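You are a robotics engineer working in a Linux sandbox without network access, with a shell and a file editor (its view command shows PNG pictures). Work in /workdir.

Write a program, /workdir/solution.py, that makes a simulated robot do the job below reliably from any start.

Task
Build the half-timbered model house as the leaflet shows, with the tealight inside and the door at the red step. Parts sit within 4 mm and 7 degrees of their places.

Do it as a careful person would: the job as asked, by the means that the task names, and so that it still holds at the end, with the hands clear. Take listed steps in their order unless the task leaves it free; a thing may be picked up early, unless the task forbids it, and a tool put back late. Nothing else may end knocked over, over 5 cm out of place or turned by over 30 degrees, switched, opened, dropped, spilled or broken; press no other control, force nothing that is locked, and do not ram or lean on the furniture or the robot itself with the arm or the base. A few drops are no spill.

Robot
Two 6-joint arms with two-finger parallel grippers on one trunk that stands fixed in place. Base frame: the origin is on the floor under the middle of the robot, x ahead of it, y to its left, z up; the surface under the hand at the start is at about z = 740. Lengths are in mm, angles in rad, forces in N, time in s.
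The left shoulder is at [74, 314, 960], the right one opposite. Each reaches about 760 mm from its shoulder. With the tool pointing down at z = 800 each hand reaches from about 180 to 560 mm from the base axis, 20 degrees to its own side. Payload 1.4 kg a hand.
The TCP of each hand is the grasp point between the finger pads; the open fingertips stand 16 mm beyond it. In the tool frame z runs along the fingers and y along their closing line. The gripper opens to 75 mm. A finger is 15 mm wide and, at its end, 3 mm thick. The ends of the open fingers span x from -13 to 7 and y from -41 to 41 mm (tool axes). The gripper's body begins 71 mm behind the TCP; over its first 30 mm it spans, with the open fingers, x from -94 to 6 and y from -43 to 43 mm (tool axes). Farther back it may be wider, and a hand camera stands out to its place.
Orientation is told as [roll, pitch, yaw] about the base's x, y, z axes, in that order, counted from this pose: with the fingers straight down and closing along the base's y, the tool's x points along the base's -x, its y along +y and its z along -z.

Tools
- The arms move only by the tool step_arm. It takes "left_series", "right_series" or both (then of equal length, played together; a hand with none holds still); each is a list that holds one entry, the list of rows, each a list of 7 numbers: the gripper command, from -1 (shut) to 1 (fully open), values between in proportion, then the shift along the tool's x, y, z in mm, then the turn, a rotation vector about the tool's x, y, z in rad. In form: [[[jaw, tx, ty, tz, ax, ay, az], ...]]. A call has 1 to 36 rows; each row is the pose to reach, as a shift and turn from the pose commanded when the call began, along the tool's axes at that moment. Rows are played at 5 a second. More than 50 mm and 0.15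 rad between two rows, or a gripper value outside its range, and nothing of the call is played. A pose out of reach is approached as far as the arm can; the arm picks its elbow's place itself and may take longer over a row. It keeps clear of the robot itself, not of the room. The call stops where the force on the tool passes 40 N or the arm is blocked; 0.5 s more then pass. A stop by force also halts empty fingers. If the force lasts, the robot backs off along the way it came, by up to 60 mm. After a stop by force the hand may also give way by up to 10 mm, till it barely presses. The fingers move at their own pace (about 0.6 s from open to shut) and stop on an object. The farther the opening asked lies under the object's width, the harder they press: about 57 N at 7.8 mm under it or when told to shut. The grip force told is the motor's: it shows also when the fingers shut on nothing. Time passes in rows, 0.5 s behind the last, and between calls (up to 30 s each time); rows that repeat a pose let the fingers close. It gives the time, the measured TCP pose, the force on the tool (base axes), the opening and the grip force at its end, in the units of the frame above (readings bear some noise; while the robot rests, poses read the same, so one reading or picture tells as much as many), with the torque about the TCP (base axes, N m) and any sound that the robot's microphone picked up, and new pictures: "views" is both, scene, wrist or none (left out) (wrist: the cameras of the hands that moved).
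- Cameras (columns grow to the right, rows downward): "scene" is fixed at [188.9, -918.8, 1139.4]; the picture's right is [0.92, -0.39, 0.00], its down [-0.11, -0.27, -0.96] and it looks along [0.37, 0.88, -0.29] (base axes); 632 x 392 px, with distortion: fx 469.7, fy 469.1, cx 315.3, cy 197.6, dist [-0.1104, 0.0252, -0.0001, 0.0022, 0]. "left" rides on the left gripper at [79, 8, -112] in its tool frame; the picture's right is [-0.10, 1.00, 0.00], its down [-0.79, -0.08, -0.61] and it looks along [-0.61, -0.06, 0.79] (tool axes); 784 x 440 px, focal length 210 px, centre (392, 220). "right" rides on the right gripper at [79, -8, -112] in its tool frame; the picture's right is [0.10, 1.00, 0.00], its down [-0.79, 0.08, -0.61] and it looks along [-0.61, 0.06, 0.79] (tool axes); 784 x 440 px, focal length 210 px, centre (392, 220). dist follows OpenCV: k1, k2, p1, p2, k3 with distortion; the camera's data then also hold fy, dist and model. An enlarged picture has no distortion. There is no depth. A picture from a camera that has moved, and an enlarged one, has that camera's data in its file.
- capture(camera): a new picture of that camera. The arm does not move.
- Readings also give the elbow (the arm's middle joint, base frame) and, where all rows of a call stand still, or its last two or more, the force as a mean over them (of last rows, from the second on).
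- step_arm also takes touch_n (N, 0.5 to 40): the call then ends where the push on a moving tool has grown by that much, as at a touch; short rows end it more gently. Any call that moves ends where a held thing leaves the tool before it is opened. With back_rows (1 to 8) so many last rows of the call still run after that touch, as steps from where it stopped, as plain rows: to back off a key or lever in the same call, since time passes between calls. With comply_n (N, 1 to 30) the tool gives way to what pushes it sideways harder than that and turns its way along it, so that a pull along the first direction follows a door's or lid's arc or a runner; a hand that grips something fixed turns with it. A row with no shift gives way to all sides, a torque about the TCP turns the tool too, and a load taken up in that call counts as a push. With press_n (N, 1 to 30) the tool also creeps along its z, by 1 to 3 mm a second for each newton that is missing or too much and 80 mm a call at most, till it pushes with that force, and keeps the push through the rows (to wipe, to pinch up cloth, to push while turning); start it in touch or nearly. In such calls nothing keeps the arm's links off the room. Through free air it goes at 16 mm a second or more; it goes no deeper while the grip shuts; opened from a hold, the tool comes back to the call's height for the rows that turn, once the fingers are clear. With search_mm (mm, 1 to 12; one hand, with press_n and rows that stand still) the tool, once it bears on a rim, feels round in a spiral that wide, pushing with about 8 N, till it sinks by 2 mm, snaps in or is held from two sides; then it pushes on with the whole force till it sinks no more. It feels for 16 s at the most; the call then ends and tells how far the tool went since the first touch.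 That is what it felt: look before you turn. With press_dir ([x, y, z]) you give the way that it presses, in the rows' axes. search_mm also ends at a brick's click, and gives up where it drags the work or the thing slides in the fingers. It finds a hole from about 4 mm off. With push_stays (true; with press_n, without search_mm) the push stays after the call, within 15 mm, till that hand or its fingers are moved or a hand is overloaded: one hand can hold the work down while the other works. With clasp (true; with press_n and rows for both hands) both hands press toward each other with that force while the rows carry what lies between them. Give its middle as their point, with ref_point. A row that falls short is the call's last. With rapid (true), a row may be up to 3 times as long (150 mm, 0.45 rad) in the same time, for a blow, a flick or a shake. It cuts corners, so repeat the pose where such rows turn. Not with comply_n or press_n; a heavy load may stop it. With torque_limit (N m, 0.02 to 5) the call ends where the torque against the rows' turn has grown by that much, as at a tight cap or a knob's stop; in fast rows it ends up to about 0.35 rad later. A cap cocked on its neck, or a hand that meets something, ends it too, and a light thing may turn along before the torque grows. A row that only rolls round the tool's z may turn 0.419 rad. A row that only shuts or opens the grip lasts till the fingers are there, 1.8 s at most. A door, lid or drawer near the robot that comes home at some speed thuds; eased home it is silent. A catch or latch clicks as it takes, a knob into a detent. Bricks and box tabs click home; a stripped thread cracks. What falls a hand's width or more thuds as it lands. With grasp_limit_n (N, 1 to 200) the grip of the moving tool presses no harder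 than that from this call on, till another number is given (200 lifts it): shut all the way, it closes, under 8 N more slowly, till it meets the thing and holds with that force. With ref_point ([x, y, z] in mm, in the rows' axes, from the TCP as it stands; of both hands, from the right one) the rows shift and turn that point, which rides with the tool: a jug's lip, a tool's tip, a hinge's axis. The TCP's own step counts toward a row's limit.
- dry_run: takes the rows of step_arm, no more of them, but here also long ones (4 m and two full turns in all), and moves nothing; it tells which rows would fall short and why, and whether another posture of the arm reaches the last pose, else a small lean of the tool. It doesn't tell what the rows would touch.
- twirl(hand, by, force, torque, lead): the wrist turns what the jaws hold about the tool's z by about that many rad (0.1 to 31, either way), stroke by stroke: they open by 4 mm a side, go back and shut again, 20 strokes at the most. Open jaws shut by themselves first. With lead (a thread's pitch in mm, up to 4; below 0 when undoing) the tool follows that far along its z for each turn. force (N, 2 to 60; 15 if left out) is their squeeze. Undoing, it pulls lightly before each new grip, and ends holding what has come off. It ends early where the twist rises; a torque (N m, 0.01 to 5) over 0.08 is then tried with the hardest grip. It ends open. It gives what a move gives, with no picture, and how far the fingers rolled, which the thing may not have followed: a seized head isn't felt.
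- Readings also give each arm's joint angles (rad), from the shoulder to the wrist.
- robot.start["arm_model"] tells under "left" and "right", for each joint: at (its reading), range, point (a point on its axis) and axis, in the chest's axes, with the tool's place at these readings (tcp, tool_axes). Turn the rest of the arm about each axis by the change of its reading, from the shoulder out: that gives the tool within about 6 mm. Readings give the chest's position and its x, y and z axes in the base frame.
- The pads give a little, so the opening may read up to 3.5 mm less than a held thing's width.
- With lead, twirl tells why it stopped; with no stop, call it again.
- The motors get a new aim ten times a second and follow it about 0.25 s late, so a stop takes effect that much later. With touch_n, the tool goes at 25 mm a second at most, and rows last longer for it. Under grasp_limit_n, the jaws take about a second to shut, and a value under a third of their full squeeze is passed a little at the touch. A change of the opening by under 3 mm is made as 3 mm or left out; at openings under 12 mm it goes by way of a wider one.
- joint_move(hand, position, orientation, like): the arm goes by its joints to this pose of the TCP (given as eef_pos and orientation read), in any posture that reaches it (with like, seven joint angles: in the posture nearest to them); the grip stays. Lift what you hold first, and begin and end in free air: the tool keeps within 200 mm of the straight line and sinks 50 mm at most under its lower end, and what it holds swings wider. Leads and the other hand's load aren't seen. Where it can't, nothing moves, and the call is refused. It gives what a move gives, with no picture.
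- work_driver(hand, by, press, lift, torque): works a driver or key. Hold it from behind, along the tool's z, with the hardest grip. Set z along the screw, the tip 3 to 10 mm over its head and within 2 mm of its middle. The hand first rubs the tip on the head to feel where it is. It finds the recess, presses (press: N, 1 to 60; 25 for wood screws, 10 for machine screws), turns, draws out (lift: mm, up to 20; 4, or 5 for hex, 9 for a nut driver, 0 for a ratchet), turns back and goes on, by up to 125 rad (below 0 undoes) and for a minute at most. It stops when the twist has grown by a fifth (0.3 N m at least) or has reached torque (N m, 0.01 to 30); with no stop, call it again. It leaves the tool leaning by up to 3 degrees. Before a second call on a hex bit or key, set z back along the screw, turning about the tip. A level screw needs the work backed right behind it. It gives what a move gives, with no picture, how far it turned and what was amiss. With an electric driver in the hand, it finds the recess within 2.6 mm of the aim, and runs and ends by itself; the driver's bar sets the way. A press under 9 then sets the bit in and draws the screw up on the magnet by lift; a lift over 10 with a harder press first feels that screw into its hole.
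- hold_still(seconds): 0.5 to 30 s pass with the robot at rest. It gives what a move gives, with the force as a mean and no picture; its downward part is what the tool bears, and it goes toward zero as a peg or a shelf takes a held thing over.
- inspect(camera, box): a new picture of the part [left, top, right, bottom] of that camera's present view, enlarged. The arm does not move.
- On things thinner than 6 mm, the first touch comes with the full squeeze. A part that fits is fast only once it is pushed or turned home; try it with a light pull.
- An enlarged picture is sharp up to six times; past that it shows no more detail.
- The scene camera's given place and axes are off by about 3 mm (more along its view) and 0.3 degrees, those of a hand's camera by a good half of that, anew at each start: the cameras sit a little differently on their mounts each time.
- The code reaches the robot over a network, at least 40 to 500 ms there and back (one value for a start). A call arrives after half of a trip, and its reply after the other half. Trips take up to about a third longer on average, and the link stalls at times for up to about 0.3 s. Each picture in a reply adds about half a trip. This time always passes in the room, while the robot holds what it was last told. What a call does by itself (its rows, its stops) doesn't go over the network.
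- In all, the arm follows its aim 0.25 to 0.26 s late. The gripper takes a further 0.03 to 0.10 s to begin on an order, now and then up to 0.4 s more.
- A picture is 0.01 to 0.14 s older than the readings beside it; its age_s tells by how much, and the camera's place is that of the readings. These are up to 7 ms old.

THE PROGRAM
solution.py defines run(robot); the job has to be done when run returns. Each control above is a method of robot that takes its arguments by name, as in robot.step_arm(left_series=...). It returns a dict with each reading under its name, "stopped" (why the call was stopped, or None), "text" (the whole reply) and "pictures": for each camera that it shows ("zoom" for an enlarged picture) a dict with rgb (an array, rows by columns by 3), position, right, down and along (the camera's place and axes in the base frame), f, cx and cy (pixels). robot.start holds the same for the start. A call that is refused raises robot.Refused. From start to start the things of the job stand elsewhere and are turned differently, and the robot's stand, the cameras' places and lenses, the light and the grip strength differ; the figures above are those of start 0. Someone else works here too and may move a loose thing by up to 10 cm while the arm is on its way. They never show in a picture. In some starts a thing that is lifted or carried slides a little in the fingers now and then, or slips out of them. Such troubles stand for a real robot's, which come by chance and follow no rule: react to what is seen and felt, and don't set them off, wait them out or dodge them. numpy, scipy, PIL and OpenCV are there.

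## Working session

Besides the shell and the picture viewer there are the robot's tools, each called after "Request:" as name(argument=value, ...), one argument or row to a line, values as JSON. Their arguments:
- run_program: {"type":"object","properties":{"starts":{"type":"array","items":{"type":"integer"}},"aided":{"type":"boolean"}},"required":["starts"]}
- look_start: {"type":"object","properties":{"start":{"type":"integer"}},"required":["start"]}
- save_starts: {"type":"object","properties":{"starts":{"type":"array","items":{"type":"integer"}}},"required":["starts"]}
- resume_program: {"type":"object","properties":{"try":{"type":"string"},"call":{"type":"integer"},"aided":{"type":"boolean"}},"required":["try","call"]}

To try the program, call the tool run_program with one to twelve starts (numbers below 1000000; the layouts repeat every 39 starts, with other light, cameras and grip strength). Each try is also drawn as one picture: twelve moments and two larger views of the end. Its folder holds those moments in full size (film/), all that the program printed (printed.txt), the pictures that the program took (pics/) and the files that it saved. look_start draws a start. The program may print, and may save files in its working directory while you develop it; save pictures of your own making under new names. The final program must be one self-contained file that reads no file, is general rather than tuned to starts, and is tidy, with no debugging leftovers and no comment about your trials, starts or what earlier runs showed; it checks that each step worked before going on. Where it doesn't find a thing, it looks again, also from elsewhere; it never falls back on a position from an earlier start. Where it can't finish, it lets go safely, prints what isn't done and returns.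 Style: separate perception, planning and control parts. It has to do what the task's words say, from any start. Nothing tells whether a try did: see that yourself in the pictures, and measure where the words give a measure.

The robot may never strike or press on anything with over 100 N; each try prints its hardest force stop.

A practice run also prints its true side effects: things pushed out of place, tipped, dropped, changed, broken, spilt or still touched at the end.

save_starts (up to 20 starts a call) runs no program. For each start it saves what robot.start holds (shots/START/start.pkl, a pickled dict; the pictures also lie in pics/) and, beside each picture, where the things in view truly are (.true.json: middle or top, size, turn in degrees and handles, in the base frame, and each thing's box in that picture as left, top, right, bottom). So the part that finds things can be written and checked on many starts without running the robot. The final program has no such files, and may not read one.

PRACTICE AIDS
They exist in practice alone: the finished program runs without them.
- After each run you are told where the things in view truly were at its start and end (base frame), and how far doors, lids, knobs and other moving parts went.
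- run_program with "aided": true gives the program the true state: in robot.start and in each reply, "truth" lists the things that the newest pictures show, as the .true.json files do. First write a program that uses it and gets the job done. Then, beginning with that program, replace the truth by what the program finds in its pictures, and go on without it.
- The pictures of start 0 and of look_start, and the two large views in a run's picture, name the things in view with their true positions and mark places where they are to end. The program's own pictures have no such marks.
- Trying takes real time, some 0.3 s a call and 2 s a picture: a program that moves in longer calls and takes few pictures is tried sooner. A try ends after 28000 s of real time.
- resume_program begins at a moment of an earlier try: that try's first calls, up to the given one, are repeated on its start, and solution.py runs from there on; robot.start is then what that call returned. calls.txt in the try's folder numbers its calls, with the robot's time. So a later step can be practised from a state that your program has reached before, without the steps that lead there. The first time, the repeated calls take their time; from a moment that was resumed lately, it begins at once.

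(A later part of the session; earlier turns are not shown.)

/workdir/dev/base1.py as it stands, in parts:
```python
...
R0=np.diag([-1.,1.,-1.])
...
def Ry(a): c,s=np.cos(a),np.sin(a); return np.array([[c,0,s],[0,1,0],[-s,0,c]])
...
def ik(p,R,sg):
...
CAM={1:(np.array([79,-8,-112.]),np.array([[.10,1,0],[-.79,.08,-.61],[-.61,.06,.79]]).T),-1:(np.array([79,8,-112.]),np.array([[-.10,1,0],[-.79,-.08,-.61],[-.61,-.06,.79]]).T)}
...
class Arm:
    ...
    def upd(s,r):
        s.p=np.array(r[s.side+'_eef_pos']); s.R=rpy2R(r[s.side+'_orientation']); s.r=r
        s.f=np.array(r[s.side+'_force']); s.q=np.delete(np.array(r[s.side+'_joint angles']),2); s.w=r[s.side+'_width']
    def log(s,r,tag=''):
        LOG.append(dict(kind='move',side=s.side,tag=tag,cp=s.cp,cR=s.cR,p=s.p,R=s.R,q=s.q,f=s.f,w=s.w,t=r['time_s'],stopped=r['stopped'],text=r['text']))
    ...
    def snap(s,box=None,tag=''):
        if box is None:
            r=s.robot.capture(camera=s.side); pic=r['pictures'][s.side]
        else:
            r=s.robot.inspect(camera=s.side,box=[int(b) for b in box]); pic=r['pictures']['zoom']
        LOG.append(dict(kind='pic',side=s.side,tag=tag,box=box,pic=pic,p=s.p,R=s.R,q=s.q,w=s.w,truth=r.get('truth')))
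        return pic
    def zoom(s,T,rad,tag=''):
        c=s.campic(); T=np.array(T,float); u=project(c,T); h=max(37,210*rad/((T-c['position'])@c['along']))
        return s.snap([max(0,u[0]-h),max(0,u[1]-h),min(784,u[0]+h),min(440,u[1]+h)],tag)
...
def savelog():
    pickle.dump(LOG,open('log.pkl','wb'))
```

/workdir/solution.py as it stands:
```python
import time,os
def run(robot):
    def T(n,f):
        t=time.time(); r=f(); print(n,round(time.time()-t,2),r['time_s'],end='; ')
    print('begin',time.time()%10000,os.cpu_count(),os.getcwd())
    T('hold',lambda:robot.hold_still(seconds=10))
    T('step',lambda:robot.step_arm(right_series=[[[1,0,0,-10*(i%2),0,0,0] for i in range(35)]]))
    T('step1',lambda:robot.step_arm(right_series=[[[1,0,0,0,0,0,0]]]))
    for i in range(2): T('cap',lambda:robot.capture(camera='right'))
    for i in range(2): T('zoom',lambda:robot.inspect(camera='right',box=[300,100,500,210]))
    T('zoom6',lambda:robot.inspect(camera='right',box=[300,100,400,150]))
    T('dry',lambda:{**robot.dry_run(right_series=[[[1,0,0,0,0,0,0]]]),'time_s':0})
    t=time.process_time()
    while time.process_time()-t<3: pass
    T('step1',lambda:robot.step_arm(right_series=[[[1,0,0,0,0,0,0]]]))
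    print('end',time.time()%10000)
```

```bash
cd /workdir; cat dev/models.py dev/lib.py dev/base1.py mont.py
```

```text
COLOURS = {
    "unknown": (0, 0, 0), "hand": (30, 30, 30), "table": (70, 86, 64), "wood": (150, 115, 76),
    "stone": (82, 77, 71), "red": (108, 40, 31), "brass": (110, 78, 20), "dark": (14, 11, 9),
    "timber": (52, 37, 29), "plaster": (135, 130, 118), "brick": (104, 62, 45),
    "green": (40, 80, 55), "blue": (38, 67, 117), "yellow": (157, 137, 71),
}
UNKNOWN, HAND, TABLE, WOOD, STONE, RED, BRASS, DARK, TIMBER, PLASTER, BRICK, GREEN, BLUE, YELLOW = range(14)
PAR={}
def param(**d):
    def deco(f):
        PAR[f.__name__]=d
        return lambda **k: Shape(f(**{**PAR[f.__name__],**k}))
    return deco
SOCK=[(x,y) for x in(-75,0,75) for y in (-45,45)]
@param(sx=105,sy=75,sz=12,bx=85,by=55,bz=24,h=5.6,px=75,py=45,s0=-57,s1=-18,sy1=73,stz=20,ro=24,ri=21,rz=28)
def plinth(sx,sy,sz,bx,by,bz,h,px,py,s0,s1,sy1,stz,ro,ri,rz):
    S=[block(-sx,sx,-sy,sy,0,sz,STONE),block(-bx,bx,-by,by,sz,bz,WOOD),block(s0,s1,-sy1,-by,sz,stz,RED)]
    S+=[block(x-h,x+h,y-h,y+h,bz-.3,bz+.02,DARK) for x in(-px,0,px) for y in(-py,py)]
    o,i=circle(ro,sides=20),circle(ri,sides=20)
    S+=[prism([o[k-1],o[k],i[k],i[k-1]],bz,rz,BRASS) for k in range(20)]
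    return S
@param(X=85,Y=55,H=15,ix=65,iy=35,m=10,r=4.6,px=75,py=45)
def frame(X,Y,H,ix,iy,m,r,px,py):
    S=[block(-X,X,iy,Y,0,H,TIMBER),block(-X,X,-Y,-iy,0,H,TIMBER)]+[block(a,b,-iy,iy,0,H,TIMBER) for a,b in((-X,-ix),(-m,m),(ix,X))]
    return S+[prism(circle(r,x,y),H-.3,H+.02,DARK) for x in(-px,0,px) for y in(-py,py)]
@param(X=10,Y=80,H=12,t=5,y0=72,y1=9,z1=64,hy=17,hz=74,hz2=66,s0=70,s1=76,sz=20,s2=80,sz2=16)
def gable(X,Y,H,t,y0,y1,z1,hy,hz,hz2,s0,s1,sz,s2,sz2):
    S=[block(-X,X,-Y,Y,0,H,TIMBER),prism([(-y0,H),(y0,H),(y1,z1),(-y1,z1)],-t,t,PLASTER,0)]
    return S
def moved(S,T):
    n=[len(s.corners)//2 for s in S]
    return [Solid(apply(T,s.corners[:k]),apply(T,s.corners[k:]),s.colour) for s,k in zip(S,n)]
def post_solids(corner,a,H,gw,gd,r,top,ch,chz):
    c=a-gd
    if corner: S=[block(-a,c,-a,c,0,H,TIMBER),block(c,a,-a,-gw,0,H,TIMBER),block(-a,-gw,c,a,0,H,TIMBER),block(gw,a,gw,a,0,H,TIMBER)]
    else: S=[block(-c,c,-gw,gw,0,H,TIMBER),block(-a,a,gw,a,0,H,TIMBER),block(-a,a,-a,-gw,0,H,TIMBER)]
    return S+[prism(circle(r),H,H+top-chz,WOOD),taper(circle(r),circle(r-ch),H+top-chz,H+top,WOOD)]
ORI=[0,-1,0,-1,0,-1]
@param(X=76,Y=50,Z=18,px=52,py=26,a=10,H=78,gw=3.6,gd=5,r=4,t1=24,t2=12,ch=1.3,chz=2)
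def postrack(X,Y,Z,px,py,a,H,gw,gd,r,t1,t2,ch,chz):
    S=[block(-X,X,-Y,Y,0,Z,WOOD)]
    for k,(x,y) in enumerate([(-px,py),(0,py),(px,py),(-px,-py),(0,-py),(px,-py)]):
        S+=moved(post_solids(k<4,a,H,gw,gd,r,t1 if k<4 else t2,ch,chz),flat_pose(x,y,Z,ORI[k]*np.pi/2))
    return S
@param(X=108,Y=62,Z=18,px=54,py=46,w1=31,w2=38.5,t=3,top=81)
def panelrack(X,Y,Z,px,py,w1,w2,t,top):
    S=[block(-X,X,-Y,Y,0,Z,WOOD)]
    for x in(-px,px):
        for y,w,c in((-py,w1,PLASTER),(0,w1,PLASTER),(py,w2,BRICK)):
            S+=[block(x-w,x+w,y-t+.02,y+t-.02,4,top,WOOD),block(x-w+.02,x+w-.02,y-t,y+t,4,top-.02,c)]
    return S
@param(X=100,Y=42.5,t=5,w=13,y0=-24.5,a=30,b=39,wx=7.5,w0=7,w1=27)
def roof(X,Y,t,w,y0,a,b,wx,w0,w1):
    k=np.sqrt(.5)
    def P(x,u,v=0): return (x,y0+k*(u+v),t+k*(u-v))
    S=[block(-X,X,-Y,Y,0,t,RED),prism([P(0,0)[1:],P(0,a)[1:],P(0,a,a)[1:]],-w,w,PLASTER,0)]
    S+=[Solid([P(-w,a,.05),P(w,a,.05),P(0,b,.05)],[P(-w,a,a),P(w,a,a),P(0,b,b)],RED)]
    S+=[Solid([P(-w,a),P(w,a),P(0,b)],[P(-w,a,.05),P(w,a,.05),P(0,b,.05)],PLASTER)]
    def pane(x,u0,u1,d,c): return Solid([P(-x,u0,-d),P(x,u0,-d),P(x,u1,-d),P(-x,u1,-d)],[P(-x,u0,.2),P(x,u0,.2),P(x,u1,.2),P(-x,u1,.2)],c)
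    return S+[pane(wx,w0,w1,.02,TIMBER)]
@param(X=100,Y=7,H=14,kx=70,kx2=70,ky=7,kz=8,p=4.5,ph=8,pc=1.2,pz=10)
def ridge(X,Y,H,kx,kx2,ky,kz,p,ph,pc,pz):
    return [block(-X,X,-Y,Y,0,H,TIMBER),taper(rectangle(-kx2,kx2,-ky,ky),rectangle(-kx,kx,-ky,ky),-kz,0,TIMBER),block(-p,p,-p,p,H,H+ph,WOOD),taper(rectangle(-p,p,-p,p),rectangle(pc-p,p-pc,pc-p,p-pc),H+ph,H+pz,WOOD)]
@param(a=11,H=40,c=13,T=44)
def chimney(a,H,c,T): return [block(-a,a,-a,a,0,H,BRICK),block(-c,c,-c,c,H,T,STONE)]
@param(r=19,H=18,f0=2.8,f1=3.6,z1=23,f2=1,T=33)
def tealight(r,H,f0,f1,z1,f2,T): return [prism(circle(r,sides=32),0,H,PLASTER),taper(circle(f0,sides=12),circle(f1,sides=12),H,z1,BRASS),taper(circle(f1,sides=12),circle(f2,sides=12),z1,T,BRASS)]
import sys,pickle
np_=__import__('numpy'); np_.set_printoptions(suppress=True,linewidth=180,precision=3)
for f in ('src/00_head.py','src/10_geometry.py','dev/models.py','src/30_vision.py'): exec(compile(open('/workdir/'+f).read(),f,'exec'))
TABLE_SHAPE=Shape([block(-2000,2000,-2000,2000,-30,0,TABLE)])
def draw(pic,fit,sc=1,im=None):
    if im is None: im=cv2.resize(pic.rgb[...,::-1],None,fx=sc,fy=sc,interpolation=cv2.INTER_CUBIC); im=(255*(im/255.)**0.7).astype(np.uint8)
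    e=fit.edges if hasattr(fit,'edges') else fit
    if e is None: return im
    m=getattr(e,'match',np.ones(len(e.pixels)))
    for p,k in zip(e.pixels,m):
        cv2.circle(im,tuple(int(v) for v in np.rint(((p+.5)*sc-.5)*8)),6,(0,255,0) if k>.5 else (255,0,255),-1,cv2.LINE_AA,3)
    return im
def tile(ims,cols,out='v/m.png'):
    h=max(i.shape[0] for i in ims); w=max(i.shape[1] for i in ims)
    M=np.zeros((-(-len(ims)//cols)*h,cols*w,3),np.uint8)
    for k,i in enumerate(ims): M[k//cols*h:k//cols*h+i.shape[0],k%cols*w:k%cols*w+i.shape[1]]=i
    cv2.imwrite('/workdir/'+out,M)
def campri(g,t=6,r=2.5):
    A=adjoint(inverse(g)); return A@spread([t]*3,[r*DEG]*3)@A.T
def dims(name,obs,free,widths=(5,4,3,3,2,2,1.5,1.2,1,1,.8,.8),show=True):
    """obs: list of [pic, place, carried(list), others]"""
    P=PAR[name]; build=globals()[name]; n=len(free)
    for w in widths:
        sh=build(); dC=[(build(**{k:P[k]+.01}).corners-sh.corners)/.01 for k in free]
        H=np.zeros((n+6*len(obs),)*2); b=np.zeros(len(H)); H[:n,:n]+=np.eye(n)*.05; E=[]
        for i,o in enumerate(obs):
            pic,pl,car,oth=o[:4]
            e=Edges(pic,sh,pl,[(s,pl@t) for s,t in car]+oth,count=1200); off,mer=find_peaks(e.evidence(int(3*w+4)))
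            odds=mer*np.exp(-.5*(off/w)**2); shr=odds/(odds.sum(1,keepdims=True)+.12)
            a,c,s=e.rows[:,13].astype(int),e.rows[:,14].astype(int),e.rows[:,15:16]
            J=np.zeros((len(a),len(H))); J[:,n+6*i:n+6*i+6]=e.jacobian
            for k in range(n): J[:,k]=((dC[k][a]*(1-s)+dC[k][c]*s)*e.gradient).sum(1)
            wt=e.trust*.25
            H+=J.T@(J*(wt*shr.sum(1))[:,None]); b+=J.T@(wt*(shr*off).sum(1)); e.match=shr.sum(1); E.append(e)
            H[n+6*i:n+6*i+6,n+6*i:n+6*i+6]+=np.linalg.inv(o[4] if len(o)>4 else spread([10]*3,[.1]*3))
        x=np.linalg.solve(H,b)
        for k in range(n): P[free[k]]+=x[k]
        for i,o in enumerate(obs): o[1]=o[1]@twist_pose(x[n+6*i:n+6*i+6])
    sd=np.sqrt(np.diag(np.linalg.inv(H)))
    print(name,', '.join(f'{k}={P[k]:.2f}({sd[i]:.2f})' for i,k in enumerate(free)),'match',[round(e.match.mean(),2) for e in E])
    return [draw(o[0],e) for o,e in zip(obs,E)]
def rectify(pic,place,o,u,v,ur,vr,sc=6,grid=10):
    U,V=np.meshgrid(np.arange(ur[0],ur[1],1/sc),np.arange(vr[1],vr[0],-1/sc))
    P=np.array(o,float)+U[...,None]*np.array(u,float)+V[...,None]*np.array(v,float)
    im=cv2.remap(pic.rgb[...,::-1],pic.project(apply(place,P)).astype('f4'),None,cv2.INTER_CUBIC); im=(255*(im/255.)**0.6).astype(np.uint8)
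    for a in range(int(np.ceil(ur[0]/grid))*grid,int(ur[1]),grid):
        x=int((a-ur[0])*sc); im[::4,x]=(255,255,0); cv2.putText(im,str(a),(x+1,10),0,.35,(0,255,255))
    for a in range(int(np.ceil((vr[0]+.5)/grid))*grid,int(vr[1]),grid):
        y=int((vr[1]-a)*sc); im[y,::4]=(255,255,0); cv2.putText(im,str(a),(1,y-1),0,.35,(0,255,255))
    return im
TB=[(TABLE_SHAPE,np.eye(4))]
def frames(q,sg):
    O=[];A=[]
    R=rot_z(sg*q[0]); p=np.array([60,-300.*sg,960]); O.append(p);A.append(UP*sg); p=p+R@[20,0,0]
    O.append(p);A.append(R[:,1]); R=R@rot_y(q[1]); p=p+R@[0,0,264]
    O.append(p);A.append(R[:,1]); R=R@rot_y(q[2]); p=p+R@[-60,0,245]
    O.append(p);A.append(R[:,1]); R=R@rot_y(q[3]+.0058); p=p+R@[0,0,73.5]
    O.append(p);A.append(R[:,0]*sg); R=R@rot_x(sg*(q[4]-np.pi/2)); O.append(p);A.append(R[:,2]*sg); R=R@rot_z(sg*q[5])
    return np.array(O),np.array(A),pose(p+R@[44,0,166.8],R)
CAL0={'right':np.array([1.35,-4.28,5.44,-3.71,1.62,-0.64,1.7,-2.7,1.9,2.92,0.97,-0.21,-1.91,-0.2,0.02,-0.02]),'left':np.array([-0.23,0.28,1.67,-0.42,-0.79,-0.58,-0.06,-1.57,1.53,-0.5,0.2,1.95,-4.64,0.03,-0.11,-0.09])}
def corr0(side,q):
    x=CAL0[side]; sg=1 if side=='right' else -1
    O,A,T=frames(q,sg); com=apply(T,[-44,0,-110])
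    tq=np.array([np.cross(com-O[i],-UP)@A[i] for i in range(6)])/300
    return frames(q+x[:6]*DEG+np.r_[0,x[6:10],0]*tq*DEG,sg)[2]@inverse(T)
def cam0(l,pic):
    x=CAL0[l['side']]; return corr0(l['side'],l['q'])@pic.told@twist_pose(np.r_[x[10:13],x[13:16]*DEG])
import numpy as np, pickle, time
from scipy.spatial.transform import Rotation as Rot
R0=np.diag([-1.,1.,-1.])
def rpy2R(o): return Rot.from_euler('xyz',o).as_matrix()@R0
def R2rpy(R): return Rot.from_matrix(R@R0).as_euler('xyz')
def Rx(a): c,s=np.cos(a),np.sin(a); return np.array([[1,0,0],[0,c,-s],[0,s,c]])
def Ry(a): c,s=np.cos(a),np.sin(a); return np.array([[c,0,s],[0,1,0],[-s,0,c]])
def Rz(a): c,s=np.cos(a),np.sin(a); return np.array([[c,-s,0],[s,c,0],[0,0,1]])
OFF,L1,L2,EL,L3,L4,TX,O5=20.,264.,245.,60.,73.5,166.8,44.0,0.0058
LO=np.array([-2.58,-1.535,0.035,-1.535,0.035,-2.059]); HI=np.array([3.019,2.059,3.054,1.535,3.106,2.059])
def fk(q,sg):
    R=Rz(sg*q[0]); p=np.array([60,-300.*sg,960])+R@[OFF,0,0]
    R=R@Ry(q[1]); p=p+R@[0,0,L1]
    R=R@Ry(q[2]); p=p+R@[-EL,0,L2]
    R=R@Ry(q[3]+O5); p=p+R@[0,0,L3]
    R=R@Rx(sg*(q[4]-np.pi/2))@Rz(sg*q[5])
    return p+R@[TX,0,L4],R
def ik(p,R,sg):
    c=p-R@[TX,0,L4]-[60,-300.*sg,960]
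    a=np.arctan2(c[1],c[0]); M=Rz(-a)@R
    pit=np.arctan2(M[0,2],M[2,2])%(2*np.pi); N=Ry(-pit)@M
    q5=np.arctan2(-N[1,2],N[2,2]); q6=np.arctan2(-N[0,1],N[0,0])
    r=np.hypot(c[0],c[1])-OFF-L3*np.sin(pit); z=c[2]-L3*np.cos(pit)
    F=np.hypot(L2,EL); d=np.hypot(r,z); ce=(d*d-L1*L1-F*F)/(2*L1*F)
    if abs(ce)>0.995: return None
    e=np.arccos(ce); q2=np.arctan2(r,z)-np.arctan2(F*np.sin(e),L1+F*np.cos(e)); q3=e+np.arctan2(EL,L2)
    q=np.array([sg*a,q2,q3,pit-q2-q3-O5,sg*q5+np.pi/2,sg*q6])
    return q if (q>LO+.03).all() and (q<HI-.03).all() else None
CAM={1:(np.array([79,-8,-112.]),np.array([[.10,1,0],[-.79,.08,-.61],[-.61,.06,.79]]).T),-1:(np.array([79,8,-112.]),np.array([[-.10,1,0],[-.79,-.08,-.61],[-.61,-.06,.79]]).T)}
LOG=[]
def project(pic,P):
    d=np.asarray(P,float)-pic['position']
    z=d@pic['along']; return np.stack([pic['f']*(d@pic['right'])/z+pic['cx'],pic['f']*(d@pic['down'])/z+pic['cy']],-1)
class Arm:
    def __init__(s,robot,side):
        s.robot=robot; s.side=side; s.sg=1 if side=='right' else -1; s.jaw=1.0; s.upd(robot.start); s.cp,s.cR=s.p,s.R
    def upd(s,r):
        s.p=np.array(r[s.side+'_eef_pos']); s.R=rpy2R(r[s.side+'_orientation']); s.r=r
        s.f=np.array(r[s.side+'_force']); s.q=np.delete(np.array(r[s.side+'_joint angles']),2); s.w=r[s.side+'_width']
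    def log(s,r,tag=''):
        LOG.append(dict(kind='move',side=s.side,tag=tag,cp=s.cp,cR=s.cR,p=s.p,R=s.R,q=s.q,f=s.f,w=s.w,t=r['time_s'],stopped=r['stopped'],text=r['text']))
    def jmove(s,p,R):
        r=s.robot.joint_move(hand=s.side,position=[float(x) for x in p],orientation=[float(x) for x in R2rpy(R)]); s.upd(r); s.cp,s.cR=np.array(p,float),R; s.log(r,'j')
    def poses(s,poses,tag='',**k):
        for i in range(0,len(poses),36):
            ch=poses[i:i+36]
            rows=[[float(s.jaw),*map(float,s.cR.T@(p-s.cp)),*map(float,Rot.from_matrix(s.cR.T@R).as_rotvec())] for p,R in ch]
            r=s.robot.step_arm(**{s.side+'_series':[rows]},**k); s.upd(r); s.cp,s.cR=ch[-1]; s.log(r,tag)
            if r['stopped'] or 'reach' in r['text']: print('!!',r['stopped'],[l for l in r['text'].split('\n') if 'reach' in l]); break
        return r
    def line(s,p,R=None,step=30,ang=0.12,hold=1,**k):
        R=s.cR if R is None else R; p=np.array(p,float)
        a=Rot.from_matrix(s.cR.T@R).as_rotvec()
        n=int(max(1,np.ceil(np.linalg.norm(p-s.cp)/step),np.ceil(np.linalg.norm(a)/ang)))
        ps=[(s.cp+(p-s.cp)*i/n,s.cR@Rot.from_rotvec(a*i/n).as_matrix()) for i in range(1,n+1)]
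        return s.poses(ps+[ps[-1]]*hold,**k)
    def goq(s,q,hold=1,**k):
        q0=ik(s.cp,s.cR,s.sg); q0=s.q if q0 is None else q0
        for n in range(1,200):
            ps=[fk(q0+(q-q0)*i/n,s.sg) for i in range(n+1)]
            if all(np.linalg.norm(a[0]-b[0])<35 and Rot.from_matrix(a[1].T@b[1]).magnitude()<.12 for a,b in zip(ps,ps[1:])): break
        return s.poses(ps[1:]+[ps[-1]]*hold,**k)
    def campic(s):
        c,C=CAM[s.sg]; A=s.R@C
        return dict(position=s.p+s.R@c,right=A[:,0],down=A[:,1],along=A[:,2],f=210.1,cx=392,cy=220)
    def snap(s,box=None,tag=''):
        if box is None:
            r=s.robot.capture(camera=s.side); pic=r['pictures'][s.side]
        else:
            r=s.robot.inspect(camera=s.side,box=[int(b) for b in box]); pic=r['pictures']['zoom']
        LOG.append(dict(kind='pic',side=s.side,tag=tag,box=box,pic=pic,p=s.p,R=s.R,q=s.q,w=s.w,truth=r.get('truth')))
        return pic
    def zoom(s,T,rad,tag=''):
        c=s.campic(); T=np.array(T,float); u=project(c,T); h=max(37,210*rad/((T-c['position'])@c['along']))
        return s.snap([max(0,u[0]-h),max(0,u[1]-h),min(784,u[0]+h),min(440,u[1]+h)],tag)
def view(sg,T,az,el,dist,zmin=900,seed=0):
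    rng=np.random.default_rng(seed); T=np.array(T,float); best=None
    want=np.array([np.cos(np.radians(az))*np.cos(np.radians(el)),np.sin(np.radians(az))*np.cos(np.radians(el)),np.sin(np.radians(el))])
    c,C=CAM[sg]
    def cost(q):
        p,R=fk(q,sg); cp=p+R@c; d=(T-cp)@(R@C)
        if d[2]<20: return 1e3-d[2]
        u=d[:2]/d[2]*210
        low=min((p+R@x)[2] for x in ([0,41,16],[0,-41,16],[-94,43,-71],[-94,-43,-71],[100,0,-112]))
        return np.linalg.norm(cp-(T+want*dist))/20+max(0,abs(u[0])-120)/20+max(0,abs(u[1]+110)-25)/10+max(0,zmin-low)/2+max(0,p[0]-690)/2+max(0,200-p[0])/2+max(0,-sg*-p[1]*-1-1000)+max(0,sg*p[1]-150)/2
    lo=np.array([-1,-.3,.5,-1.2,.9,-1.9]); hi=np.array([1.3,1.6,2.4,1.45,2.2,1.9])
    Q=lo+(hi-lo)*rng.random((1500,6)); q=min(Q,key=cost); cq=cost(q)
    for i in range(2500):
        x=np.clip(q+rng.normal(size=6)*.25*(1-i/2600)**2,lo,hi); cx=cost(x)
        if cx<cq: q,cq=x,cx
    return q
def savelog():
    pickle.dump(LOG,open('log.pkl','wb'))
import sys,cv2,numpy as np
out=sys.argv[1]; cols=int(sys.argv[2]); sc=float(sys.argv[3])
ims=[cv2.imread(f) for f in sys.argv[4:]]
h=max(i.shape[0] for i in ims); w=max(i.shape[1] for i in ims)
rows=(len(ims)+cols-1)//cols
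M=np.zeros((rows*h,cols*w,3),np.uint8)
for k,i in enumerate(ims):
    i=i.copy()
    cv2.putText(i,sys.argv[4+k].split('/')[-1][:-4],(4,14),cv2.FONT_HERSHEY_SIMPLEX,0.5,(0,255,255),1)
    M[k//cols*h:k//cols*h+i.shape[0],k%cols*w:k%cols*w+i.shape[1]]=i
if sc!=1: M=cv2.resize(M,None,fx=sc,fy=sc,interpolation=cv2.INTER_AREA if sc<1 else cv2.INTER_CUBIC)
cv2.imwrite(out,M)
```

View /workdir/start0/pics/000_scene.png

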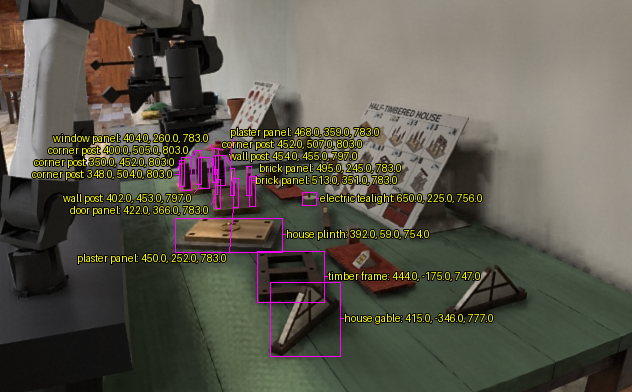

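```bash
cd /workdir; ls v | head -100; ls runs/008_start0 runs/008_start0/* | head -60; cat shots/0/pics/*scene*.true.json | head -80
```

```text
000_right.png
003_right.png
c00_plinth.png
c01_plinth.png
c02_plinth.png
c03_plinth.png
c04_frame.png
c05_frame.png
c06_frame.png
c07_gable.png
c08_gable.png
c09_gable.png
c10_gable.png
c11_roof.png
c12_roof.png
c13_roof.png
c14_roof.png
c15_chimney.png
c16_chimney.png
c17_ridge.png
c18_ridge.png
c19_ridge.png
c20_posts.png
c21_posts.png
c22_posts.png
c23_posts.png
c24_post1.png
c25_post1.png
c26_panels.png
c27_panels.png
c28_panels.png
c29_panels.png
c30_tealight.png
c31_tealight.png
m.png
m2.png
m3.png
p00_plinth.png
p01_plinth.png
p02_plinth.png
p03_plinth.png
p04_frame.png
p05_frame.png
p06_frame.png
p07_gable.png
p08_gable.png
p09_gable.png
p10_gable.png
p11_roof.png
p12_roof.png
p13_roof.png
p14_roof.png
p15_chimney.png
p16_chimney.png
p17_ridge.png
p18_ridge.png
p19_ridge.png
p20_posts.png
p21_posts.png
p22_posts.png
p23_posts.png
p24_post1.png
p25_post1.png
p26_panels.png
p27_panels.png
p28_panels.png
p29_panels.png
p30_tealight.png
p31_tealight.png
s0.png
s10.png
s14.png
s3.png
runs/008_start0/calls.txt
runs/008_start0/film.png
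runs/008_start0/log.pkl
runs/008_start0/printed.txt
runs/008_start0/solution.py

runs/008_start0:
calls.txt
film
film.png
log.pkl
pics
printed.txt
solution.py

runs/008_start0/film:
00_0s.png
01_21s.png
02_38s.png
03_57s.png
04_78s.png
05_98s.png
06_124s.png
07_148s.png
08_182s.png
09_220s.png
10_260s.png
11_300s.png

runs/008_start0/pics:
000_left.json
000_left.png
000_right.json
000_right.png
000_scene.json
000_scene.png
004_zoom.json
004_zoom.png
007_zoom.json
007_zoom.png
010_zoom.json
010_zoom.png
014_zoom.json
014_zoom.png
015_zoom.json
015_zoom.png
017_zoom.json
017_zoom.png
019_zoom.json
019_zoom.png
021_zoom.json
021_zoom.png
022_zoom.json
022_zoom.png
025_zoom.json
025_zoom.png
026_zoom.json
026_zoom.png
029_zoom.json
029_zoom.png
{"time_s": 0.0, "things": [{"name": "house plinth", "centre": [392.0, 59.0, 754.0], "size": [210.0, 150.0, 28.0], "yaw": 152.0, "tilt": 0, "foot_top_z": [740.0, 768.0], "box": [175, 218, 282, 252]}, {"name": "electric tealight", "centre": [650.0, 225.0, 756.0], "size": [38.0, 38.0, 33.0], "yaw": -153.0, "tilt": 0, "foot_top_z": [740.0, 773.0], "box": [302, 192, 316, 205]}, {"name": "corner post", "centre": [348.0, 504.0, 803.0], "size": [20.0, 20.0, 114.0], "yaw": 2.0, "tilt": 0, "foot_top_z": [746.0, 860.0], "box": [179, 160, 184, 186]}, {"name": "corner post", "centre": [400.0, 505.0, 803.0], "size": [20.0, 20.0, 114.0], "yaw": -88.0, "tilt": 0, "foot_top_z": [746.0, 860.0], "box": [195, 150, 201, 184]}, {"name": "corner post", "centre": [452.0, 507.0, 803.0], "size": [20.0, 20.0, 114.0], "yaw": 2.0, "tilt": 0, "foot_top_z": [746.0, 860.0], "box": [212, 148, 218, 182]}, {"name": "corner post", "centre": [350.0, 452.0, 803.0], "size": [20.0, 20.0, 114.0], "yaw": -88.0, "tilt": 0, "foot_top_z": [746.0, 860.0], "box": [181, 157, 191, 190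]}, {"name": "wall post", "centre": [402.0, 453.0, 797.0], "size": [20.0, 20.0, 102.0], "yaw": 2.0, "tilt": 0, "foot_top_z": [746.0, 848.0], "box": [198, 157, 209, 188]}, {"name": "wall post", "centre": [454.0, 455.0, 797.0], "size": [20.0, 20.0, 102.0], "yaw": -88.0, "tilt": 0, "foot_top_z": [746.0, 848.0], "box": [215, 155, 225, 185]}, {"name": "door panel", "centre": [422.0, 366.0, 783.0], "size": [62.0, 6.0, 77.0], "yaw": -100.0, "tilt": 0, "foot_top_z": [744.0, 821.0], "box": [215, 169, 217, 194]}, {"name": "window panel", "centre": [404.0, 260.0, 783.0], "size": [62.0, 6.0, 77.0], "yaw": -100.0, "tilt": 0, "foot_top_z": [744.0, 821.0], "box": [215, 179, 220, 208]}, {"name": "plaster panel", "centre": [468.0, 359.0, 783.0], "size": [62.0, 6.0, 77.0], "yaw": -100.0, "tilt": 0, "foot_top_z": [744.0, 821.0], "box": [230, 168, 234, 195]}, {"name": "plaster panel", "centre": [450.0, 252.0, 783.0], "size": [62.0, 6.0, 77.0], "yaw": -100.0, "tilt": 0, "foot_top_z": [744.0, 821.0], "box": [233, 178, 238, 207]}, {"name": "brick panel", "centre": [513.0, 351.0, 783.0], "size": [77.0, 6.0, 77.0], "yaw": -100.0, "tilt": 0, "foot_top_z": [744.0, 821.0], "box": [246, 166, 251, 195]}, {"name": "brick panel", "centre": [495.0, 245.0, 783.0], "size": [77.0, 6.0, 77.0], "yaw": -100.0, "tilt": 0, "foot_top_z": [744.0, 821.0], "box": [249, 176, 255, 206]}, {"name": "timber frame", "centre": [444.0, -175.0, 747.0], "size": [170.0, 110.0, 15.0], "yaw": -105.0, "tilt": 0, "foot_top_z": [740.0, 755.0], "box": [257, 251, 324, 302]}, {"name": "house gable", "centre": [415.0, -346.0, 777.0], "size": [20.0, 160.0, 74.0], "yaw": 125.0, "tilt": 0, "foot_top_z": [740.0, 814.0], "box": [270, 282, 340, 356]}]}
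```

```bash
cd /workdir; python3 mont.py v/m.png 3 0.8 v/p01_plinth.png v/p05_frame.png v/p08_gable.png v/p12_roof.png v/p15_chimney.png v/p17_ridge.png v/p21_posts.png v/p27_panels.png v/p30_tealight.png; ls runs/00[4-6]*/pics | head -60
```

```text
runs/004_start0/pics:
000_left.json
000_left.png
000_right.json
000_right.png
000_scene.json
000_scene.png
001_zoom.json
001_zoom.png
002_zoom.json
002_zoom.png
003_zoom.json
003_zoom.png
004_zoom.json
004_zoom.png
005_zoom.json
005_zoom.png
006_zoom.json
006_zoom.png
007_zoom.json
007_zoom.png
008_zoom.json
008_zoom.png
009_zoom.json
009_zoom.png

runs/005_start0/pics:
000_left.json
000_left.png
000_right.json
000_right.png
000_scene.json
000_scene.png
005_right.json
005_right.png
007_right.json
007_right.png
008_zoom.json
008_zoom.png

runs/006_start0/pics:
000_left.json
000_left.png
000_right.json
000_right.png
000_scene.json
000_scene.png
003_right.json
003_right.png
004_zoom.json
004_zoom.png
005_zoom.json
005_zoom.png
007_zoom.json
007_zoom.png
008_zoom.json
008_zoom.png
009_zoom.json
009_zoom.png
010_zoom.json
```

View /workdir/v/m.png

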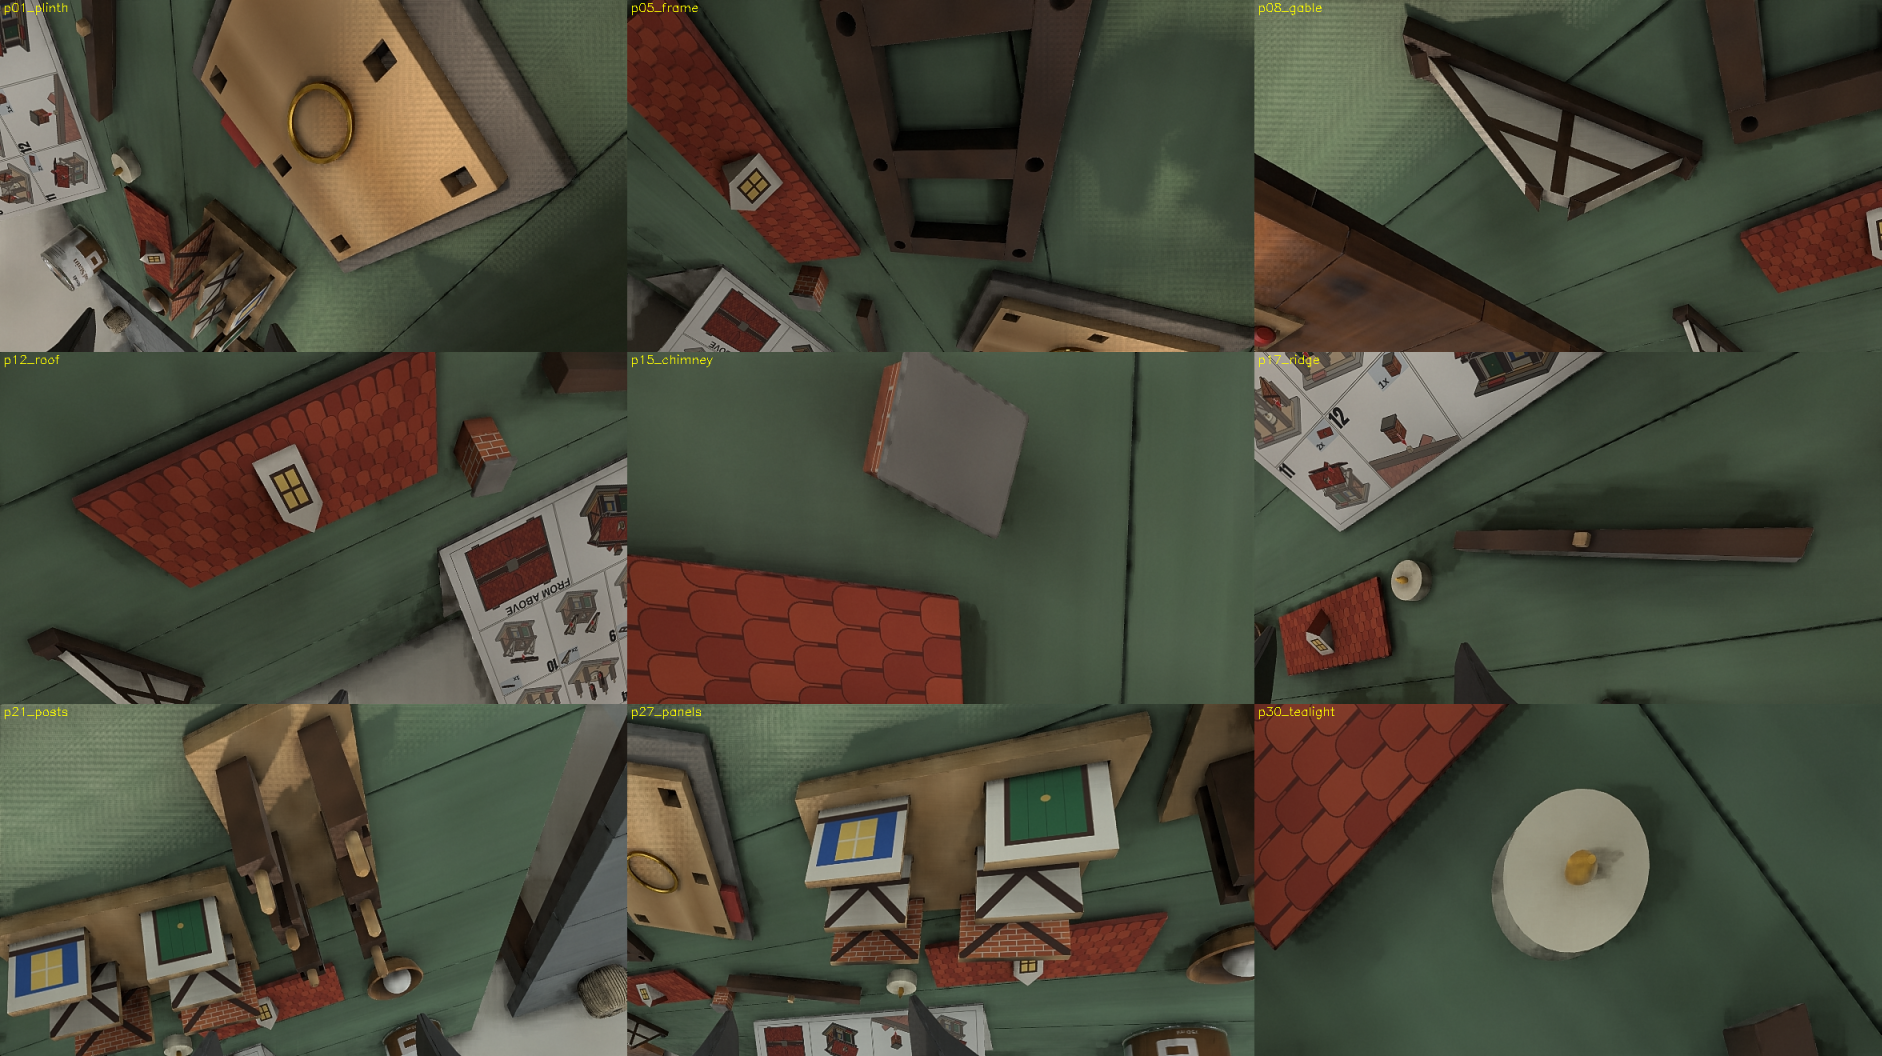

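```bash
cd /workdir; ls runs/006_start0/pics/*.png; python3 - <<'E'
import cv2,glob
fs=sorted(glob.glob('runs/006_start0/pics/*zoom.png'))
print(len(fs))
E
python3 mont.py v/m.png 4 0.5 runs/006_start0/pics/*zoom.png
```

```text
runs/006_start0/pics/000_left.png
runs/006_start0/pics/000_right.png
runs/006_start0/pics/000_scene.png
runs/006_start0/pics/003_right.png
runs/006_start0/pics/004_zoom.png
runs/006_start0/pics/005_zoom.png
runs/006_start0/pics/007_zoom.png
runs/006_start0/pics/008_zoom.png
runs/006_start0/pics/009_zoom.png
runs/006_start0/pics/010_zoom.png
runs/006_start0/pics/011_zoom.png
runs/006_start0/pics/012_zoom.png
runs/006_start0/pics/013_zoom.png
9
```

View /workdir/v/m.png

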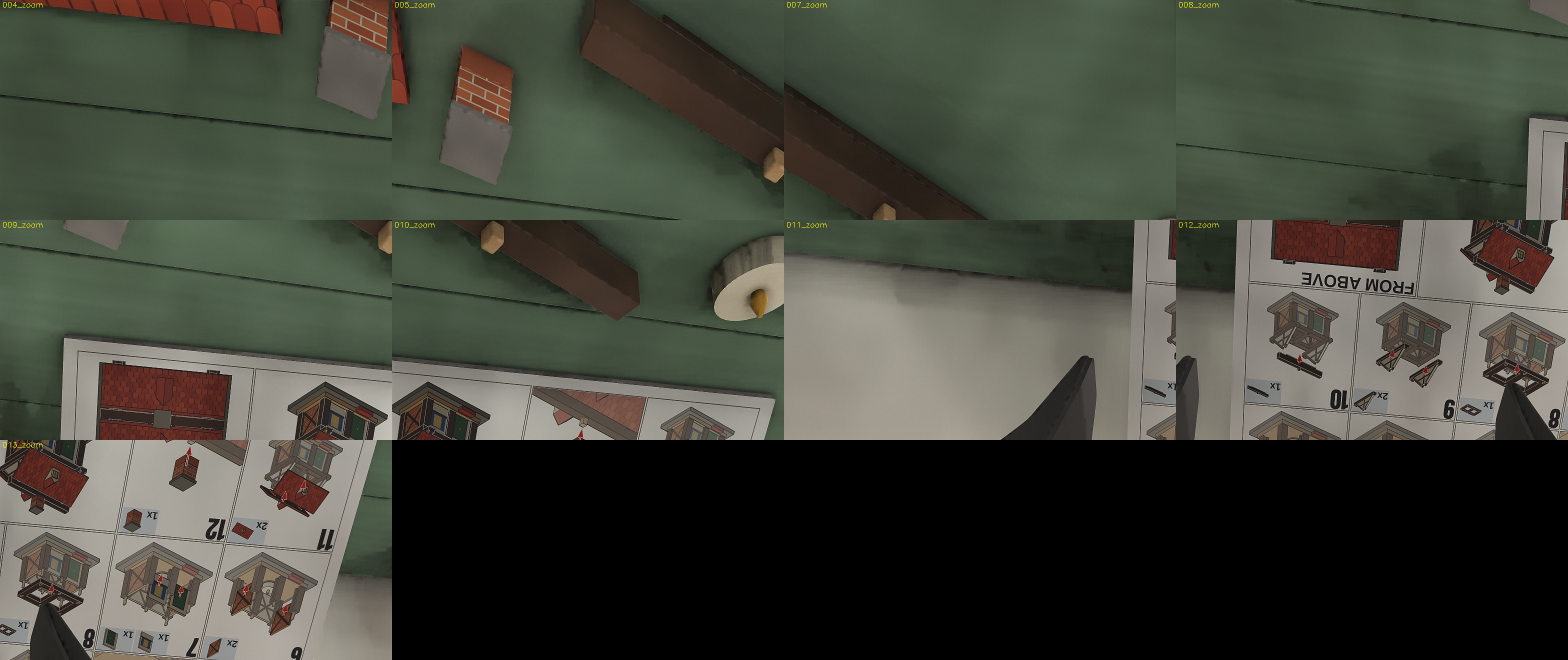

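```bash
cd /workdir; cat > /tmp/t.py <<'E'
exec(open('/workdir/dev/base1.py').read())
np.set_printoptions(suppress=True,precision=2,linewidth=160)
import pickle
# start poses
for side,sg in(('left',-1),('right',1)):
    P=np.array([pickle.load(open(f'/workdir/shots/{i}/start.pkl','rb'))[side+'_eef_pos'] for i in range(40)]); print(side,P.min(0),P.max(0))
for lean in(0,8,25,30):
  for r in (250,300,350,400,450):
    best=None
    for z in range(900,1250,5):
        R=Ry(-np.radians(lean))@R0
        q=ik(np.array([60+r,-300.,z]),R,1)
        if q is not None: best=(z,q,np.array([60+r,-300.,z])+R@CAM[1][0])
    if best:
        c=best[2]; h=c[2]-740
        print(lean,r,best[0],best[1],'cam',c,'top x',round(c[0]+h*np.tan(np.radians(lean-8.7))),'tip x',round(c[0]+h*np.tan(np.radians(lean+29.5))))
E
python3 /tmp/t.py
```

```text
left [185.2 182.8 959. ] [ 355.1  590.6 1023. ]
right [ 252.5 -241.8  960.1] [ 370.   -20.8 1025.9]
0 250 1025 [ 0.    0.1   1.55  1.49  1.57 -0.  ] cam [ 231. -308. 1137.] top x 170 tip x 456
0 300 1015 [ 0.    0.29  1.35  1.49  1.57 -0.  ] cam [ 281. -308. 1127.] top x 222 tip x 500
0 350 995 [ 0.    0.5   1.14  1.5   1.57 -0.  ] cam [ 331. -308. 1107.] top x 275 tip x 539
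0 400 960 [ 0.    0.73  0.91  1.5   1.57 -0.  ] cam [ 381. -308. 1072.] top x 330 tip x 569
0 450 900 [ 0.    1.02  0.62  1.5   1.57 -0.  ] cam [ 431. -308. 1012.] top x 389 tip x 585
8 250 1055 [ 0.   -0.    1.51  1.49  1.57 -0.  ] cam [ 216.18 -308.   1154.92] top x 211 tip x 535
8 300 1050 [ 0.    0.19  1.32  1.49  1.57 -0.  ] cam [ 266.18 -308.   1149.92] top x 261 tip x 581
8 350 1035 [ 0.    0.38  1.13  1.48  1.57 -0.  ] cam [ 316.18 -308.   1134.92] top x 311 tip x 619
8 400 1010 [ 0.    0.6   0.9   1.49  1.57 -0.  ] cam [ 366.18 -308.   1109.92] top x 362 tip x 650
8 450 965 [ 0.    0.86  0.64  1.49  1.57 -0.  ] cam [ 416.18 -308.   1064.92] top x 412 tip x 665
25 250 1130 [ 0.   -0.14  1.34  1.5   1.57 -0.  ] cam [ 191.07 -308.   1198.12] top x 325 tip x 833
25 300 1130 [ 0.    0.04  1.17  1.49  1.57 -0.  ] cam [ 241.07 -308.   1198.12] top x 375 tip x 883
25 350 1125 [ 0.    0.24  0.96  1.5   1.57 -0.  ] cam [ 291.07 -308.   1193.12] top x 424 tip x 926
25 400 1105 [ 0.    0.43  0.79  1.48  1.57 -0.  ] cam [ 341.07 -308.   1173.12] top x 468 tip x 948
25 450 1075 [ 0.    0.65  0.57  1.48  1.57 -0.  ] cam [ 391.07 -308.   1143.12] top x 509 tip x 956
30 250 1150 [ 0.   -0.18  1.3   1.49  1.57 -0.  ] cam [ 185.58 -308.   1207.49] top x 368 tip x 979
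30 300 1155 [ 0.    0.01  1.1   1.49  1.57 -0.  ] cam [ 235.58 -308.   1212.49] top x 420 tip x 1038
30 350 1150 [ 0.    0.21  0.91  1.5   1.57 -0.  ] cam [ 285.58 -308.   1207.49] top x 468 tip x 1079
30 400 1135 [ 0.    0.41  0.7   1.5   1.57 -0.  ] cam [ 335.58 -308.   1192.49] top x 512 tip x 1104
30 450 1105 [ 0.    0.62  0.51  1.49  1.57 -0.  ] cam [ 385.58 -308.   1162.49] top x 550 tip x 1103
```

```bash
cd /workdir; cat dev/base1.py > solution.py; cat >> solution.py <<'E'

def run(robot):
    arms=[Arm(robot,'left'),Arm(robot,'right')]
    for lean,r,z in((0,270,1010),(25,370,1105)):
        rows={}
        for a in arms:
            R=Ry(-np.radians(lean))@R0; p=np.array([60+r,-300.*a.sg,z]); n=12
            v=Rot.from_matrix(a.cR.T@R).as_rotvec()
            rows[a.side+'_series']=[[[1.0,*map(float,a.cR.T@(p-a.cp)*min(1,k/(n-2))),*map(float,v*min(1,k/(n-2)))] for k in range(1,n+1)]]
            a.cp,a.cR=p,R
        r=robot.step_arm(**rows)
        for a in arms: a.upd(r); a.log(r)
        for a in arms:
            a.snap([152,0,632,270],'zoom')
        if lean==0:
            for a in arms: a.snap(None,'full')
    savelog()
E
```

```text
(no output)
```

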